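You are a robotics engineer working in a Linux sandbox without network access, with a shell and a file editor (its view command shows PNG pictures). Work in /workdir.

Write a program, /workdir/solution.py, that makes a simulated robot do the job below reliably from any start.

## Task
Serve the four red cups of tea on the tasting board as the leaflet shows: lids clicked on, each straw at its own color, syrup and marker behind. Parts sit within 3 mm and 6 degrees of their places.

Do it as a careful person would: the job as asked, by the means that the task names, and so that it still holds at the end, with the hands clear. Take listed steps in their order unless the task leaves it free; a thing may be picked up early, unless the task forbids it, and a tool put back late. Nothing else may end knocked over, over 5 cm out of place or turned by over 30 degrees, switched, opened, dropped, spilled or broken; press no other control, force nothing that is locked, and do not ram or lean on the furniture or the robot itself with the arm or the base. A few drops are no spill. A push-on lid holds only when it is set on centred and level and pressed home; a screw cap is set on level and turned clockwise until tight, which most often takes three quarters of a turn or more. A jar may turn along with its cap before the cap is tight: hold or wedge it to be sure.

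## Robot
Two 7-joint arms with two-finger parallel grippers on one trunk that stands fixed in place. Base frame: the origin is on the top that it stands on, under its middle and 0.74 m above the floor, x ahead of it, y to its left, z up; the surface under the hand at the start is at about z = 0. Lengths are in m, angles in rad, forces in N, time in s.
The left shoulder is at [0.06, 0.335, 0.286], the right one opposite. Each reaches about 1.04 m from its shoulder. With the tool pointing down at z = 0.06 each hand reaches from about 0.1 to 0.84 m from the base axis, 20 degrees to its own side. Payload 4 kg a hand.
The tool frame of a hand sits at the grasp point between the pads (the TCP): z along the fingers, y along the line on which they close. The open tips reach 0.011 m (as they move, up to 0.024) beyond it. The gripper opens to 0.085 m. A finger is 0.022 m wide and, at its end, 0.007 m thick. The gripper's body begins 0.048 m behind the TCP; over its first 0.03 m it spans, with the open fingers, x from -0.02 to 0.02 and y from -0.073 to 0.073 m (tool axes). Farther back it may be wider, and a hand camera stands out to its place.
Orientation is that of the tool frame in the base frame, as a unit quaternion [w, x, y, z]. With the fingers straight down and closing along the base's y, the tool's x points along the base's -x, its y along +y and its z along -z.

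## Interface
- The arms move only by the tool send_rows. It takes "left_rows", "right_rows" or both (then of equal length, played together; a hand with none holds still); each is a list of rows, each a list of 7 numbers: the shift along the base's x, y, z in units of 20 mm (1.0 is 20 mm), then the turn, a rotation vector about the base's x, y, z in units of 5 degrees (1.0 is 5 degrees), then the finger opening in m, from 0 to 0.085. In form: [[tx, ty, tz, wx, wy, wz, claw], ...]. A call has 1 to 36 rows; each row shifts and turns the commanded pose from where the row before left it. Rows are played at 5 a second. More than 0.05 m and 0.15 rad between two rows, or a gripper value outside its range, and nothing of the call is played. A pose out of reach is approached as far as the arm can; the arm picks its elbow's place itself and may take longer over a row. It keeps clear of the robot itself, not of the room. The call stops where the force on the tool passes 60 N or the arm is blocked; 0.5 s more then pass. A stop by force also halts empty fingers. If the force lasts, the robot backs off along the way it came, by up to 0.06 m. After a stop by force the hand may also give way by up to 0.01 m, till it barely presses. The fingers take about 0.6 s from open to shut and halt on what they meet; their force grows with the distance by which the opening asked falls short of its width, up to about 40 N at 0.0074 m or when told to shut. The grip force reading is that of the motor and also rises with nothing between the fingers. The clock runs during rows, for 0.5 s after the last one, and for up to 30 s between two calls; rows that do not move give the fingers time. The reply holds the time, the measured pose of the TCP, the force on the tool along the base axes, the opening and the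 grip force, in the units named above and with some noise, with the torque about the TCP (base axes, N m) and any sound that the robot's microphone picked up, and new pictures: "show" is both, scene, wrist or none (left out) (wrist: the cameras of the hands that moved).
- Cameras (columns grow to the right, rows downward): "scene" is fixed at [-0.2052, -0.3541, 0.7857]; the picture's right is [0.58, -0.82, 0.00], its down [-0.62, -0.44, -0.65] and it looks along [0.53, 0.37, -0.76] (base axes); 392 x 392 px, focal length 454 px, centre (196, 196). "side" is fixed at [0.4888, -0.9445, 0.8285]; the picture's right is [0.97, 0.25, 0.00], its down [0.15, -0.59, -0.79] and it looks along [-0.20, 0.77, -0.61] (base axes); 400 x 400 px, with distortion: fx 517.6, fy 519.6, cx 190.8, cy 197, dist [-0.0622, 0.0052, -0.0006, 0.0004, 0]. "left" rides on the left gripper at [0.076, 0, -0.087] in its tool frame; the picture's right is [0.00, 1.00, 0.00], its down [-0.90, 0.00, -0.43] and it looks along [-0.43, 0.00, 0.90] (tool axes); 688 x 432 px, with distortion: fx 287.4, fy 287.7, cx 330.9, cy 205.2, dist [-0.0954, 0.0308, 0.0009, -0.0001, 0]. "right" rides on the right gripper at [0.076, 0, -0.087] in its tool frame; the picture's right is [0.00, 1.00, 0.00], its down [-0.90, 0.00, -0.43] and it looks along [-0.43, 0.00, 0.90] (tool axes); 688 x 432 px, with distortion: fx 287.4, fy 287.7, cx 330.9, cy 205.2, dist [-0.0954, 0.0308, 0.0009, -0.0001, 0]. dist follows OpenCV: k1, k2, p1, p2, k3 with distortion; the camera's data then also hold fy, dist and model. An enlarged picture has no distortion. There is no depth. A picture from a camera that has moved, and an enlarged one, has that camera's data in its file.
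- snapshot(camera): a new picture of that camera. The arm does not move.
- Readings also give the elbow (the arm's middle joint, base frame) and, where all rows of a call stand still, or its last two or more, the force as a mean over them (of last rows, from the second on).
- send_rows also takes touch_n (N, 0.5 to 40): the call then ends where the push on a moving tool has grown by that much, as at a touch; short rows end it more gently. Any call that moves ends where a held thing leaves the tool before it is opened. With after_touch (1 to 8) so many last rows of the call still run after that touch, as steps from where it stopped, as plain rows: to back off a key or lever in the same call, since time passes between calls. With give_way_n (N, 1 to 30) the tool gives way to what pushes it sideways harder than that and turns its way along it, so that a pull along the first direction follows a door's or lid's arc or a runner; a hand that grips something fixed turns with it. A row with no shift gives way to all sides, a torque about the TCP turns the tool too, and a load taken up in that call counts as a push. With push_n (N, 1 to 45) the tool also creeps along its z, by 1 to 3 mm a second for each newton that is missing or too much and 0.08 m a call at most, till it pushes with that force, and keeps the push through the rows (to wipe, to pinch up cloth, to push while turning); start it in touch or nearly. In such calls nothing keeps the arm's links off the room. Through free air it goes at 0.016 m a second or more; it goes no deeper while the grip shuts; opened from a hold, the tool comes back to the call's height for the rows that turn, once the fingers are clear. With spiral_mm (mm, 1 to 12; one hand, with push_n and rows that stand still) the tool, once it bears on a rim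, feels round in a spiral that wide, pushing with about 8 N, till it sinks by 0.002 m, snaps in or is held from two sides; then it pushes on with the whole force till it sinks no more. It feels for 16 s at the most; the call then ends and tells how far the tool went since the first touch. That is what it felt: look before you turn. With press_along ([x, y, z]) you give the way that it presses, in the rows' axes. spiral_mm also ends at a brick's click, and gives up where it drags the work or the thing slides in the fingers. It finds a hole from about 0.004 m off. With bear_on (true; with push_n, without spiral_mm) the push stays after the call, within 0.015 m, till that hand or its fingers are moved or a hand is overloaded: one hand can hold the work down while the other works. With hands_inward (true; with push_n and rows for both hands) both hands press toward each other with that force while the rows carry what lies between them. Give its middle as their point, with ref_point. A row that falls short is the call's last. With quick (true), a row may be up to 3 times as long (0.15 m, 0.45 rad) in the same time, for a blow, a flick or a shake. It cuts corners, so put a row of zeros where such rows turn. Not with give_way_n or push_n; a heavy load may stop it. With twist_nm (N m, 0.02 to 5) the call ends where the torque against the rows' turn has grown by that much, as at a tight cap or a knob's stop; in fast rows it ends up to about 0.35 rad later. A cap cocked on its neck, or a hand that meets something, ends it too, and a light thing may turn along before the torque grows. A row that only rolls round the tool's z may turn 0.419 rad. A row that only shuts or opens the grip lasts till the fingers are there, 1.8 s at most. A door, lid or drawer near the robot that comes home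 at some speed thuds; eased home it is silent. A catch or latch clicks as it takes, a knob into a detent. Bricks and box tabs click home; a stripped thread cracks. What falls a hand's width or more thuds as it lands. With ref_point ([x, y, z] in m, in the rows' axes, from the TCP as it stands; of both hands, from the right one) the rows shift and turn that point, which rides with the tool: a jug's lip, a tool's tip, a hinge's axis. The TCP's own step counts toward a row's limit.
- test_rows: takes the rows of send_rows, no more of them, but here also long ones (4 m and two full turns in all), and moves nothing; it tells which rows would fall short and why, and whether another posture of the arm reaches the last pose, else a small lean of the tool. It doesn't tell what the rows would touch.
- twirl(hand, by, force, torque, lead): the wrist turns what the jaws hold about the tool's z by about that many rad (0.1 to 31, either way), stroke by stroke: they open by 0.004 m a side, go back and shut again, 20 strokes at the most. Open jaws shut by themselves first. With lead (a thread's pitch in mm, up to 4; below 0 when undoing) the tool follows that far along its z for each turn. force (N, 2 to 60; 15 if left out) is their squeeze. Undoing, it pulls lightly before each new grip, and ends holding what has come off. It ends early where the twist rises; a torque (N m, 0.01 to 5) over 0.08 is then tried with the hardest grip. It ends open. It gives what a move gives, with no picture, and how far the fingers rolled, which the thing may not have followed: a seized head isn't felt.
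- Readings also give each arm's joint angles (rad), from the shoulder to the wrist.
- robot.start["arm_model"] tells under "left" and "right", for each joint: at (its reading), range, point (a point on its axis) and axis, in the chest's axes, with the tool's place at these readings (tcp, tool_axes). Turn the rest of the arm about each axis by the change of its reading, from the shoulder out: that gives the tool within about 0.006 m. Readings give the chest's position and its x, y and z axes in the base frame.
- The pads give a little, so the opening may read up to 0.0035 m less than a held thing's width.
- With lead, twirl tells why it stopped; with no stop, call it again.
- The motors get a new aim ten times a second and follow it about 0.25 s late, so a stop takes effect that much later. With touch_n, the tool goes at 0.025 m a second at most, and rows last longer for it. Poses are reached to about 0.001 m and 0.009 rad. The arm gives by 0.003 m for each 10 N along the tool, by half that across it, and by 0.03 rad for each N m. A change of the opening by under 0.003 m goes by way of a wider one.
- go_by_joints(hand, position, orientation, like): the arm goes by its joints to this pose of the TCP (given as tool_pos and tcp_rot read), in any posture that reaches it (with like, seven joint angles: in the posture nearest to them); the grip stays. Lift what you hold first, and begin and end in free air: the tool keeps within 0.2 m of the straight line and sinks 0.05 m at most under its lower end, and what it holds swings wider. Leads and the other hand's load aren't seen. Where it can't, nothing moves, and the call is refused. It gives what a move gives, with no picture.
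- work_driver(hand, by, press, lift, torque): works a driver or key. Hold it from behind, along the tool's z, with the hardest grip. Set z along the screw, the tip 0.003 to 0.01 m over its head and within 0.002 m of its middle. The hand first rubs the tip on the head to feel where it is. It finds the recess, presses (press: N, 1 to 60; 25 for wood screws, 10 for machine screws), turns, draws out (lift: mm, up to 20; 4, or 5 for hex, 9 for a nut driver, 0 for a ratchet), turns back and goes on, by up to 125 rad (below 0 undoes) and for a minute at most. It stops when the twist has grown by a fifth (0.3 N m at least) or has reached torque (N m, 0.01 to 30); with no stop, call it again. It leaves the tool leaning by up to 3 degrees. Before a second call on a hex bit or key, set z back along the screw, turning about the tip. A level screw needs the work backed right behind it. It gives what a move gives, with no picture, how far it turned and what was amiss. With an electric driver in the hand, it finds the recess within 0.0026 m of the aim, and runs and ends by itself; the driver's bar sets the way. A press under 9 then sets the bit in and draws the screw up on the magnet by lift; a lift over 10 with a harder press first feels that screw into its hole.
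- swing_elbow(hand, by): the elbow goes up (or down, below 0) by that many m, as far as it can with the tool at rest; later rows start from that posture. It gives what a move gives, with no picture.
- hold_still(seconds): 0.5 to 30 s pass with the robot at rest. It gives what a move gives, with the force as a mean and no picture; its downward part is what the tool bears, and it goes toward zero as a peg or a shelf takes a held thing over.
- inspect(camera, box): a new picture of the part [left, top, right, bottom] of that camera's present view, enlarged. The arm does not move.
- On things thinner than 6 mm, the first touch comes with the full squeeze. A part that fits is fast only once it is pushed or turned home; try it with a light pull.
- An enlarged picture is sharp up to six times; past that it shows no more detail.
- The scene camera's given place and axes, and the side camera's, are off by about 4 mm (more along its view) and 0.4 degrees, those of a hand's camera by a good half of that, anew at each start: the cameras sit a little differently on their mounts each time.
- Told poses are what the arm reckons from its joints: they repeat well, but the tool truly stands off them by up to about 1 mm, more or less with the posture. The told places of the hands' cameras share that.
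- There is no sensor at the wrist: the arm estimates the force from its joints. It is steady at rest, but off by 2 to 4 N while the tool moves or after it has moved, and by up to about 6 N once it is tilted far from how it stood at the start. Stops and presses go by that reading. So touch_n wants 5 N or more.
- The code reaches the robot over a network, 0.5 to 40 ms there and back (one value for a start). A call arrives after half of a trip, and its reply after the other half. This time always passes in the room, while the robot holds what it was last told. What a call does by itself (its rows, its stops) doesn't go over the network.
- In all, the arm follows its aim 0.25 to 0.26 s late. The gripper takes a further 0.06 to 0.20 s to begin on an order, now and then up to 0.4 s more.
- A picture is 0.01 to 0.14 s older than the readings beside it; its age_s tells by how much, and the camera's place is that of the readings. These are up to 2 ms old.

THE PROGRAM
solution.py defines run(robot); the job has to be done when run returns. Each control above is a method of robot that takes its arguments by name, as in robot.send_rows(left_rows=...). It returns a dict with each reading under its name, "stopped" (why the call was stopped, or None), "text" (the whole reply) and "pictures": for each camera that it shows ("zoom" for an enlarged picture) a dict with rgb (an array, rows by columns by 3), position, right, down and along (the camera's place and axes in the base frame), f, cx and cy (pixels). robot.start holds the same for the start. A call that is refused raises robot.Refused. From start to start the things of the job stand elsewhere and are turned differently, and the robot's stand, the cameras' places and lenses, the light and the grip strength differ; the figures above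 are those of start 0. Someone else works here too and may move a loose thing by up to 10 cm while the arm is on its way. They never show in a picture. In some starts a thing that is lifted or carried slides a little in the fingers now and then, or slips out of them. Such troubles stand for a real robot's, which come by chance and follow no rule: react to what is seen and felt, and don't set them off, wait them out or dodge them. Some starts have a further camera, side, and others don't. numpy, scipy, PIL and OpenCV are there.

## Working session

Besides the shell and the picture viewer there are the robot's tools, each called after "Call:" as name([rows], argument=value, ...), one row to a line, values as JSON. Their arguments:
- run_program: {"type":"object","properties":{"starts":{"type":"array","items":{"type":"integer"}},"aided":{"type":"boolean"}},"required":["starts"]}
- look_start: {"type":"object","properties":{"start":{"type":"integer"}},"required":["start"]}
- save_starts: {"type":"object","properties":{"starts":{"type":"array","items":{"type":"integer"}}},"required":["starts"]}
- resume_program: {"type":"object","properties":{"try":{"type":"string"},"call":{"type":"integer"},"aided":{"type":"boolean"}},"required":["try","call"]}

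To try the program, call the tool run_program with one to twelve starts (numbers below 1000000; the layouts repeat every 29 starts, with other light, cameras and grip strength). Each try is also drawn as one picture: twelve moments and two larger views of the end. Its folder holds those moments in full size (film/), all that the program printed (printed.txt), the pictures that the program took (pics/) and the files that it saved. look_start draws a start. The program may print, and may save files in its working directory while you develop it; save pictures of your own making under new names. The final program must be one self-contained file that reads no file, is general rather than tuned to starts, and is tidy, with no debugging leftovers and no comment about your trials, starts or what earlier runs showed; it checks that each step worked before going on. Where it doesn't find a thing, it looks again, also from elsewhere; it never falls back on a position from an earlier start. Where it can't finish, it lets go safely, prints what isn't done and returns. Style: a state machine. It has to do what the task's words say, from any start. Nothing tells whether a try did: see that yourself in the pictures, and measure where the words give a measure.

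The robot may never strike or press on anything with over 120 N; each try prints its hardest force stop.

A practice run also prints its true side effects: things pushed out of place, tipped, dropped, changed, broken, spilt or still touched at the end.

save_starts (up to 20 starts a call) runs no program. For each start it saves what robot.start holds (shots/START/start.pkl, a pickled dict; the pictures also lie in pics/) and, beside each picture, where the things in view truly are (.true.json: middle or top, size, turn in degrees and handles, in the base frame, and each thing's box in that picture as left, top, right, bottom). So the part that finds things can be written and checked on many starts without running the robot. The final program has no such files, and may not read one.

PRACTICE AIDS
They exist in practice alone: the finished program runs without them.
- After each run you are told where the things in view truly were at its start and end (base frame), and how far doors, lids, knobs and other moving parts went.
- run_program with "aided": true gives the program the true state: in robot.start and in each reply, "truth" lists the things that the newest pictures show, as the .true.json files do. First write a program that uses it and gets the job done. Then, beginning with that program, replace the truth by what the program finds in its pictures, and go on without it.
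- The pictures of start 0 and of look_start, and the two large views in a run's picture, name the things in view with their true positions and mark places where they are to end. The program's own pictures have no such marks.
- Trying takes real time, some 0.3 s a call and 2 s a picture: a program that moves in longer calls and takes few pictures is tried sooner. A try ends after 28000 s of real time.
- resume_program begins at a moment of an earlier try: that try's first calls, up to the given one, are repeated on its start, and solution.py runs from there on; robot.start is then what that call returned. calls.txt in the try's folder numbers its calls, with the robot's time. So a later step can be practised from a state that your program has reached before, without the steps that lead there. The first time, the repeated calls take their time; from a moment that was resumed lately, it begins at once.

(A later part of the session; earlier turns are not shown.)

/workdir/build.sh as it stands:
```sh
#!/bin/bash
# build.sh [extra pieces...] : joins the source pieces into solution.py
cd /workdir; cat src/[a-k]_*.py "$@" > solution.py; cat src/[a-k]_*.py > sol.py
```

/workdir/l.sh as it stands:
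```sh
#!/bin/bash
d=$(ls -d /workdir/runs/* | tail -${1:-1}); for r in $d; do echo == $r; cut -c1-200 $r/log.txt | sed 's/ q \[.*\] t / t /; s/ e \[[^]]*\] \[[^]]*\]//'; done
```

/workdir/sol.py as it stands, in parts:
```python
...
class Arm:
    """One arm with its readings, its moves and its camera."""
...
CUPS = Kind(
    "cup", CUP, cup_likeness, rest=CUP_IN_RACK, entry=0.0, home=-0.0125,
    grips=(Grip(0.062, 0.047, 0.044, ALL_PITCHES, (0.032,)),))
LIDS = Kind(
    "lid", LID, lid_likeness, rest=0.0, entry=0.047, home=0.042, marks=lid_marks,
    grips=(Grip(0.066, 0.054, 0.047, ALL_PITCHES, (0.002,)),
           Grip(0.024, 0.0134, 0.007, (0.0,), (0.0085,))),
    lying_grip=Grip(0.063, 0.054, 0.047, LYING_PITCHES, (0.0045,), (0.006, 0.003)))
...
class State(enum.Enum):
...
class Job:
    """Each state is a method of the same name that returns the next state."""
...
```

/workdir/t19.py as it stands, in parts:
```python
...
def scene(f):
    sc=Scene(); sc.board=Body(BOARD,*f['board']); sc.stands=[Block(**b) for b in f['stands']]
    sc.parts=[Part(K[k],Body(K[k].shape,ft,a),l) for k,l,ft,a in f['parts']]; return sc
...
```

```bash
cd /workdir && ./l.sh 1
```

```text
== /workdir/runs/073_start108
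    sample cup [0.269, 0.001, 0.043] 0 [0.019, 0.066]
    cup lid [0.269, 0.001, 0.069] 0 [0.062, 0.076]
r grip 0.043 at [269.1   1.2  84.1] F [0.3, 0.2, 0.2] w 0.0544 19.9 t 290.4 []
r  at [269.9   2.7  77.9] F [-1.6, -0.7, 12.1] w 0.0544 20.8 t 291.3 ['heard: snap']
    sample cup [0.269, 0.002, 0.043] 0 [0.019, 0.066]
    cup lid [0.269, 0.002, 0.068] 0 [0.061, 0.074]
r  at [269.8   2.4  78. ] F [0.5, 0.5, 5.7] w 0.0544 20.4 t 292.3 []
r  at [269.3   1.8  78. ] F [0.1, 0.0, 3.6] w 0.0544 20.5 t 293.3 []
    sample cup [0.269, 0.001, 0.043] 0 [0.019, 0.066]
    cup lid [0.269, 0.001, 0.068] 0 [0.061, 0.074]
r  at [268.9   1.   78.7] F [1.3, -0.6, -0.1] w 0.0544 20.3 t 294.2 []
r  at [268.8   4.7  78.7] F [0.5, -2.0, -0.2] w 0.0544 20.4 t 295.2 []
    sample cup [0.268, 0.004, 0.043] 0 [0.019, 0.067]
    cup lid [0.268, 0.004, 0.069] 0 [0.062, 0.075]
r  at [269.1   4.7  78. ] F [-0.1, -1.4, 1.7] w 0.0544 20.5 t 296.2 []
r grip 0.066 at [269.2   5.   77.3] F [1.4, 0.1, 0.2] w 0.0665 0.1 t 297.1 []
    sample cup [0.268, 0.003, 0.043] 0 [0.019, 0.066]
    cup lid [0.268, 0.003, 0.068] 0 [0.061, 0.074]
r grip 0.043 at [269.2   4.9  77.4] F [1.2, -0.2, 0.5] w 0.0544 20.9 t 298.1 []
r  at [269.1   5.   78.2] F [1.2, 0.3, -0.6] w 0.0544 20.5 t 299.0 []
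r  at [269.3  -1.   79.4] F [1.0, 3.7, 0.6] w 0.0544 20.0 t 299.9 []
    sample cup [0.268, -0.002, 0.045] 1 [0.02, 0.069]
    cup lid [0.268, -0.002, 0.07] 1 [0.063, 0.077]
r  at [269.5  -0.9  78.1] F [1.5, 3.3, 1.8] w 0.0544 21.0 t 300.9 []
r grip 0.066 at [269.6  -3.   77.2] F [1.5, 0.4, 0.5] w 0.0665 0.0 t 301.9 []
    sample cup [0.268, -0.002, 0.043] 0 [0.019, 0.066]
    cup lid [0.268, -0.002, 0.068] 0 [0.061, 0.074]
r grip 0.043 at [269.4  -2.6  77.3] F [-0.4, 1.1, 1.3] w 0.0544 20.6 t 303.1 []
r  at [269.5  -2.7  78.4] F [0.1, 0.6, 0.2] w 0.0544 21.1 t 304.0 []
r  at [272.1   0.9  78.5] F [-1.0, -0.5, 0.5] w 0.0544 20.9 t 304.9 []
    sample cup [0.271, 0.0, 0.045] 4 [0.019, 0.07]
    cup lid [0.272, 0.001, 0.07] 3 [0.061, 0.078]
r  at [273.    1.1  77.9] F [-2.7, -0.7, 1.9] w 0.0544 21.0 t 305.9 []
r grip 0.066 at [272.8   1.2  76.7] F [0.4, -0.2, 0.1] w 0.0665 0.1 t 306.8 []
    sample cup [0.27, 0.0, 0.043] 0 [0.019, 0.066]
    cup lid [0.27, 0.0, 0.068] 0 [0.061, 0.074]
r grip 0.043 at [273.3   1.4  77.8] F [0.2, -1.2, 3.0] w 0.0544 20.5 t 307.8 []
r  at [273.3   1.1  78.8] F [1.3, -1.3, 0.4] w 0.0544 20.6 t 308.8 []
r  at [266.3   1.5  79.2] F [3.2, -0.8, 0.6] w 0.0544 21.2 t 309.7 []
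    sample cup [0.264, -0.001, 0.044] 2 [0.019, 0.069]
    cup lid [0.264, -0.001, 0.069] 2 [0.062, 0.077]
r  at [265.9   1.5  78. ] F [3.5, -1.8, 2.7] w 0.0544 20.4 t 310.7 []
r grip 0.066 at [265.    1.1  76.9] F [0.7, -0.8, 0.5] w 0.0665 0.1 t 312.1 []
    sample cup [0.264, 0.0, 0.043] 0 [0.019, 0.066]
    cup lid [0.264, 0.0, 0.068] 0 [0.061, 0.074]
r grip 0.043 at [265.1   1.1  77. ] F [0.8, -0.9, 0.5] w 0.0541 20.1 t 313.3 []
```

```bash
cd /workdir && cp -r src src_072 && grep -n "LEAFLET_ORDER" src/*.py && cat > src/y_press.py <<'EOF'


_ptc = Arm.press_till_click
def _forced(self):
    return False if self.opening > 0.004 else _ptc(self)
Arm.press_till_click = _forced
_choose = Job.choose
def _until_lids(self):
    if all(s.part for s in self.scene.seats if s.kind in (CUPS, LIDS)): return State.FINISH
    return _choose(self)
Job.choose = _until_lids
EOF
./build.sh src/y_press.py src/z_debug.py
```

```text
src/g_scene.py:62:LEAFLET_ORDER = (CUPS, LIDS, STRAWS, SYRUP, MARKERS)
src/g_scene.py:398:        missing = [kind for kind in LEAFLET_ORDER
src/g_scene.py:400:        self.parts = [part for kind in LEAFLET_ORDER for part in found[kind]]
src/k_job.py:246:        for kind in LEAFLET_ORDER:
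src/r_res.py:8:    sc, d, n, K = self.scene, _B['scene'], _B['n'], {k.name: k for k in LEAFLET_ORDER}
src/w_lids.py:2:LEAFLET_ORDER_ALL = LEAFLET_ORDER
```

Call:
run_program(starts=[12,22,101,108], aided=true)

```text
start 12: the program ran to its end; ended at 398 s after 276 calls; force stops 0; side effects: none; picture: runs/074_start12/film.png
truly, at the start (base frame, m): tasting board middle [0.15, 0.016, 0.016], turned -91.0 degrees; sample cup middle [0.335, 0.218, 0.049], turned -90.0 degrees; reusable straw middle [0.345, -0.18, 0.055], turned -90.0 degrees; sample cup middle [0.335, 0.142, 0.049], turned -92.0 degrees; reusable straw middle [0.345, -0.108, 0.055], turned -90.0 degrees; sample cup middle [0.335, 0.068, 0.049], turned -90.0 degrees; reusable straw middle [0.345, -0.216, 0.055], turned -90.0 degrees; sample cup middle [0.335, -0.007, 0.049], turned -90.0 degrees; reusable straw middle [0.345, -0.144, 0.055], turned -90.0 degrees; syrup bottle middle [0.386, -0.072, 0.038], turned -170.0 degrees; order marker middle [0.345, -0.252, 0.057], turned -90.0 degrees; cup lid middle [0.073, -0.235, 0.007], turned -111.0 degrees; cup lid middle [0.013, 0.124, 0.007], turned -119.0 degrees; cup lid middle [0.271, -0.209, 0.007], turned 160.0 degrees; cup lid middle [0.231, 0.227, 0.007], turned -87.0 degrees; leaflet middle [0.529, 0.005, 0.133], turned -90.0 degrees
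truly, at the end (base frame, m): tasting board middle [0.15, 0.016, 0.016], turned -91.0 degrees; sample cup middle [0.127, 0.13, 0.043], turned 27.0 degrees; reusable straw middle [0.345, -0.18, 0.055], turned -90.0 degrees; sample cup middle [0.125, 0.055, 0.043], turned 71.0 degrees; reusable straw middle [0.345, -0.108, 0.055], turned -90.0 degrees; sample cup middle [0.122, -0.021, 0.043], turned -134.0 degrees; reusable straw middle [0.345, -0.216, 0.055], turned -90.0 degrees; sample cup middle [0.12, -0.097, 0.043], turned -78.0 degrees; reusable straw middle [0.345, -0.144, 0.055], turned -90.0 degrees; syrup bottle middle [0.386, -0.072, 0.038], turned -170.0 degrees; order marker middle [0.345, -0.252, 0.057], turned -90.0 degrees; cup lid middle [0.122, -0.021, 0.068], turned 174.0 degrees; cup lid middle [0.127, 0.13, 0.068], turned -13.0 degrees; cup lid middle [0.12, -0.097, 0.068], turned -125.0 degrees; cup lid middle [0.125, 0.055, 0.068], turned 96.0 degrees; bearing bridge middle [0.185, 0.525, 0.112], turned -90.0 degrees
not done: the syrup bottle
not done: the marker
not done: the green straw
not done: the yellow straw
not done: the blue straw
not done: the pink straw
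searches 0
calls 276 views 57 clock 398.4 cpu 30 setbacks 0

start 22: the program ran to its end; ended at 335 s after 263 calls; force stops 0; side effects: none; picture: runs/074_start22/film.png
truly, at the start (base frame, m): tasting board middle [0.24, -0.332, 0.016], turned -85.0 degrees; sample cup middle [0.436, -0.133, 0.049], turned -86.0 degrees; reusable straw middle [0.445, -0.53, 0.055], turned -90.0 degrees; sample cup middle [0.435, -0.207, 0.049], turned -90.0 degrees; reusable straw middle [0.445, -0.458, 0.055], turned -90.0 degrees; sample cup middle [0.435, -0.282, 0.049], turned -90.0 degrees; reusable straw middle [0.445, -0.566, 0.055], turned -90.0 degrees; sample cup middle [0.435, -0.357, 0.049], turned -90.0 degrees; reusable straw middle [0.445, -0.494, 0.055], turned -90.0 degrees; syrup bottle middle [0.076, -0.63, 0.038], turned 72.0 degrees; order marker middle [0.445, -0.602, 0.057], turned -90.0 degrees; cup lid middle [0.194, -0.584, 0.007], turned -19.0 degrees; cup lid middle [0.234, -0.113, 0.007], turned -111.0 degrees; cup lid middle [0.295, -0.61, 0.007], turned -99.0 degrees; cup lid middle [0.35, -0.115, 0.007], turned -107.0 degrees; leaflet middle [0.612, -0.385, 0.133], turned -92.0 degrees
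truly, at the end (base frame, m): tasting board middle [0.24, -0.332, 0.016], turned -85.0 degrees; sample cup middle [0.204, -0.223, 0.043], turned -142.0 degrees; reusable straw middle [0.445, -0.53, 0.055], turned -90.0 degrees; sample cup middle [0.211, -0.298, 0.043], turned -90.0 degrees; reusable straw middle [0.445, -0.458, 0.055], turned -90.0 degrees; sample cup middle [0.217, -0.373, 0.043], turned -121.0 degrees; reusable straw middle [0.445, -0.566, 0.055], turned -90.0 degrees; sample cup middle [0.224, -0.447, 0.043], turned -106.0 degrees; reusable straw middle [0.445, -0.494, 0.055], turned -90.0 degrees; syrup bottle middle [0.076, -0.63, 0.038], turned 72.0 degrees; order marker middle [0.445, -0.602, 0.057], turned -90.0 degrees; cup lid middle [0.224, -0.447, 0.068], turned 26.0 degrees; cup lid middle [0.211, -0.298, 0.068], turned -97.0 degrees; cup lid middle [0.204, -0.223, 0.068], turned 25.0 degrees; cup lid middle [0.217, -0.373, 0.068], turned -30.0 degrees; dropper bottle middle [0.31, -0.815, 0.038], turned -90.0 degrees
not done: the syrup bottle
not done: the marker
not done: the green straw
not done: the yellow straw
not done: the blue straw
not done: the pink straw
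searches 0
calls 263 views 57 clock 334.8 cpu 24 setbacks 0

start 101: the program ran to its end; ended at 423 s after 302 calls; force stops 0; side effects: none; picture: runs/074_start101/film.png
truly, at the start (base frame, m): tasting board middle [0.178, 0.012, 0.016], turned -86.0 degrees; sample cup middle [0.335, 0.217, 0.049], turned -90.0 degrees; reusable straw middle [0.345, -0.18, 0.055], turned -90.0 degrees; sample cup middle [0.335, 0.142, 0.049], turned -90.0 degrees; reusable straw middle [0.345, -0.108, 0.055], turned -90.0 degrees; sample cup middle [0.335, 0.067, 0.049], turned -90.0 degrees; reusable straw middle [0.345, -0.216, 0.055], turned -90.0 degrees; sample cup middle [0.336, -0.008, 0.049], turned -90.0 degrees; reusable straw middle [0.345, -0.144, 0.055], turned -90.0 degrees; syrup bottle middle [0.401, -0.243, 0.038], turned 14.0 degrees; order marker middle [0.345, -0.252, 0.057], turned -90.0 degrees; cup lid middle [0.159, -0.263, 0.007], turned -96.0 degrees; cup lid middle [0.154, 0.241, 0.007], turned 15.0 degrees; cup lid middle [0.249, -0.221, 0.007], turned -107.0 degrees; cup lid middle [0.251, 0.266, 0.007], turned -115.0 degrees; leaflet middle [0.485, 0.046, 0.133], turned -88.0 degrees
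truly, at the end (base frame, m): tasting board middle [0.178, 0.012, 0.016], turned -86.0 degrees; sample cup middle [0.146, 0.124, 0.043], turned 26.0 degrees; reusable straw middle [0.345, -0.18, 0.055], turned -90.0 degrees; sample cup middle [0.149, 0.049, 0.043], turned -48.0 degrees; reusable straw middle [0.345, -0.108, 0.055], turned -90.0 degrees; sample cup middle [0.155, -0.028, 0.043], turned -18.0 degrees; reusable straw middle [0.345, -0.216, 0.055], turned -90.0 degrees; sample cup middle [0.159, -0.102, 0.043], turned -154.0 degrees; reusable straw middle [0.345, -0.144, 0.055], turned -90.0 degrees; syrup bottle middle [0.401, -0.243, 0.038], turned 14.0 degrees; order marker middle [0.345, -0.252, 0.057], turned -90.0 degrees; cup lid middle [0.159, -0.102, 0.068], turned -37.0 degrees; cup lid middle [0.155, -0.028, 0.068], turned 88.0 degrees; cup lid middle [0.149, 0.049, 0.068], turned -50.0 degrees; cup lid middle [0.146, 0.124, 0.068], turned -131.0 degrees; bearing bridge middle [0.185, 0.525, 0.112], turned -90.0 degrees
not done: the syrup bottle
not done: the marker
not done: the green straw
not done: the yellow straw
not done: the blue straw
not done: the pink straw
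searches 1
calls 302 views 66 clock 422.6 cpu 45 setbacks 0

start 108: the program ran to its end; ended at 601 s after 387 calls; force stops 0; side effects: none; picture: runs/074_start108/film.png
truly, at the start (base frame, m): tasting board middle [0.289, -0.038, 0.016], turned -96.0 degrees; sample cup middle [0.435, 0.168, 0.049], turned -90.0 degrees; reusable straw middle [0.445, -0.23, 0.055], turned -90.0 degrees; sample cup middle [0.435, 0.093, 0.049], turned -90.0 degrees; reusable straw middle [0.445, -0.158, 0.055], turned -90.0 degrees; sample cup middle [0.435, 0.018, 0.049], turned -90.0 degrees; reusable straw middle [0.445, -0.266, 0.055], turned -90.0 degrees; sample cup middle [0.435, -0.057, 0.049], turned -90.0 degrees; reusable straw middle [0.445, -0.194, 0.055], turned -90.0 degrees; syrup bottle middle [0.179, -0.242, 0.038], turned 6.0 degrees; order marker middle [0.445, -0.302, 0.057], turned -90.0 degrees; cup lid middle [0.252, -0.245, 0.007], turned -91.0 degrees; cup lid middle [0.158, 0.207, 0.007], turned 131.0 degrees; cup lid middle [0.343, -0.251, 0.007], turned -114.0 degrees; cup lid middle [0.308, 0.193, 0.007], turned -166.0 degrees; leaflet middle [0.598, -0.028, 0.133], turned -92.0 degrees
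truly, at the end (base frame, m): tasting board middle [0.289, -0.038, 0.016], turned -96.0 degrees; sample cup middle [0.274, 0.077, 0.043], turned -63.0 degrees; reusable straw middle [0.445, -0.23, 0.055], turned -90.0 degrees; sample cup middle [0.269, 0.002, 0.043], turned -154.0 degrees; reusable straw middle [0.445, -0.158, 0.055], turned -90.0 degrees; sample cup middle [0.261, -0.074, 0.043], turned -109.0 degrees; reusable straw middle [0.445, -0.266, 0.055], turned -90.0 degrees; sample cup middle [0.253, -0.147, 0.043], turned -45.0 degrees; reusable straw middle [0.445, -0.194, 0.055], turned -90.0 degrees; syrup bottle middle [0.179, -0.242, 0.038], turned 6.0 degrees; order marker middle [0.445, -0.302, 0.057], turned -90.0 degrees; cup lid middle [0.253, -0.147, 0.068], turned -72.0 degrees; cup lid middle [0.269, 0.002, 0.068], turned -19.0 degrees; cup lid middle [0.261, -0.074, 0.069], turned 126.0 degrees; cup lid middle [0.274, 0.077, 0.068], turned 46.0 degrees; muddler middle [0.31, -0.573, 0.053], turned -90.0 degrees
carry: the right arm stopped: stopped in row 12 (right hand): the held thing left the tool; the commanded pose is now the measured one
take: the right arm stopped: stopped (right hand): the held thing left the tool; the commanded pose is now the measured one
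not done: the syrup bottle
not done: the marker
not done: the green straw
not done: the yellow straw
not done: the blue straw
not done: the pink straw
searches 2
calls 387 views 81 clock 600.5 cpu 60 setbacks 2
```

```bash
cd /workdir && ./build.sh; for r in runs/074_*; do echo == $r; grep -E "PRESS|snap|RELEASE|fit lid|!!" $r/log.txt | grep -A3 PRESS | grep -v "RELEASE\|PRESS\|^--" | tr -d ',' | sed -E 's/  */ /g; s/ el [0-9.]+ (\[[^]]*\])?//; s/lean.*true/true/' | cut -c1-130; done
```

```text
== runs/074_start101
 225.8 #162 l 2r [149.7 46.6 97.3] F [-0.6 2.1 30.2] w 0.0 13.7heard: snap
 230.2 fit lid [38] 0.92 [147.6 48.4 61.9] d [-1.8 -0.8 -0.9] true [149.0 49.0 68.0] tilt 0 err [-1.4 -0.5 0.4]
 263.1 #194 l 2r [160.3 -102.2 97.5] F [-2.3 0.0 22.5] w 0.0 13.0heard: snap
 267.7 fit lid [44] 0.91 [158.8 -103.1 62.4] d [-1.0 -0.3 -1.0] true [159.0 -102.0 68.0] tilt 0 err [-0.2 -1.1 0.9]
 321.2 #232 r 2r [142.5 127.8 98.3] F [-2.0 -5.5 23.0] w 0.0 12.9heard: snap
 326.3 fit lid [50] 0.94 [144.2 123.8 61.9] d [-0.5 0.3 -1.0] true [146.0 124.0 68.0] tilt 0 err [-1.8 -0.2 0.4]
 411.2 #294 r 2r [149.1 -21.7 97.6] F [-1.3 -3.0 31.1] w 0.0 13.1heard: snap
 415.9 fit lid [65] 0.93 [154.0 -27.7 61.9] d [0.4 1.1 -1.1] true [155.0 -28.0 68.0] tilt 0 err [-0.9 0.3 0.4]
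== runs/074_start108
 190.2 #147 l 5r [260.4 -72.5 99.2] F [1.4 1.6 1.8] w 0.0 11.1{'touch_n': 6} heard: snap | stopped in row 5 (left hand): TOUCH; th
 195.9 fit lid [38] 0.91 [260.3 -73.1 63.1] d [0.2 -1.2 0.5] true [261.0 -74.0 69.0] tilt 0 err [-0.7 0.9 0.6]
 229.9 #181 l 2r [252.7 -148.3 97.6] F [1.6 6.8 24.2] w 0.0 10.9heard: snap
 234.4 fit lid [44] 0.9 [252.3 -147.2 62.3] d [-0.0 -1.8 -0.5] true [253.0 -147.0 68.0] tilt 0 err [-0.7 -0.2 0.8]
 292.2 #220 r 2r [270.4 1.8 97.7] F [-1.8 -4.1 24.9] w 0.0 11.1heard: snap
 296.5 fit lid [50] 0.91 [270.2 1.6 61.9] d [0.6 1.0 -0.7] true [269.0 2.0 68.0] tilt 0 err [1.2 -0.4 0.4]
 586.0 #378 r 2r [278.3 77.2 97.5] F [-3.5 -6.4 26.9] w 0.0 10.9heard: snap
 590.8 fit lid [80] 0.89 [275.3 77.3 61.9] d [-2.9 0.0 -1.0] true [274.0 77.0 68.0] tilt 0 err [1.2 0.2 0.4]
== runs/074_start12
 215.9 #160 r 2r [126.4 130.5 97.6] F [0.0 -4.7 25.1] w 0.0 25.5heard: snap
 220.3 fit lid [38] 0.9 [125.6 129.6 61.8] d [-0.8 0.3 -0.8] true [127.0 130.0 68.0] tilt 0 err [-1.4 -0.4 0.3]
 267.4 #192 l 2r [122.0 -97.9 97.6] F [2.1 4.7 21.2] w 0.0 25.9heard: snap
 272.1 fit lid [44] 0.88 [120.3 -97.0 61.8] d [-1.5 -1.8 -0.6] true [120.0 -97.0 68.0] tilt 0 err [0.3 0.0 0.3]
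 331.0 #231 r 2r [117.9 51.0 98.0] F [-1.0 -3.1 26.4] w 0.0 26.2heard: snap
 336.1 fit lid [50] 0.93 [123.5 54.3 61.8] d [-0.4 0.1 -1.2] true [125.0 55.0 68.0] tilt 0 err [-1.5 -0.7 0.3]
 387.2 #268 l 2r [123.7 -24.3 97.4] F [-0.8 3.9 28.0] w 0.0 26.7heard: snap
 391.4 fit lid [56] 0.95 [122.3 -20.4 61.9] d [-0.0 0.6 -1.3] true [122.0 -21.0 68.0] tilt 0 err [0.4 0.6 0.4]
== runs/074_start22
 198.8 #157 l 2r [212.0 -298.7 98.1] F [-3.2 3.8 15.4] w 0.0 33.3heard: snap
 203.4 fit lid [38] 0.9 [211.9 -298.8 61.8] d [0.2 -2.0 -0.8] true [211.0 -298.0 68.0] tilt 0 err [0.9 -0.8 0.3]
 237.4 #190 l 2r [216.5 -381.9 98.9] F [-1.3 2.4 14.6] w 0.0 33.1heard: snap
 242.0 fit lid [44] 0.89 [217.1 -373.5 61.9] d [-0.2 -1.1 -0.9] true [217.0 -373.0 68.0] tilt 0 err [0.1 -0.5 0.4]
 293.3 fit lid [50] 0.8 [223.1 -446.2 61.6] d [0.1 1.0 -1.1] true [224.0 -447.0 68.0] tilt 0 err [-0.9 0.7 0.1]
 297.3 fit lid [51] 0.89 [294.9 -609.5 0.3] d [0.6 -0.5 0.0] true [295.0 -610.0 7.0] tilt 0 err [-0.1 0.5 -0.2]
 329.0 fit lid [56] 0.95 [202.8 -222.4 62.2] d [-2.8 -0.2 -1.0] true [204.0 -223.0 68.0] tilt 0 err [-1.1 0.6 0.7]
 329.0 !! not done: the syrup bottle
```

```bash
cd /workdir && ./build.sh && cp solution.py solution_075.py && awk 'length > 100' solution.py | wc -l && python3 -m pyflakes solution.py 2>&1 | head; grep -n -i "debug\|pickle\|open(\|truth\|start [0-9]\|TODO\|trial" solution.py | head; wc -l solution.py
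```

```text
0
python3.13: No module named pyflakes
1680:def way_into_the_open(body, heading, obstacles):
1843:        shift = way_into_the_open(body, heading, obstacles)
2496 solution.py
```

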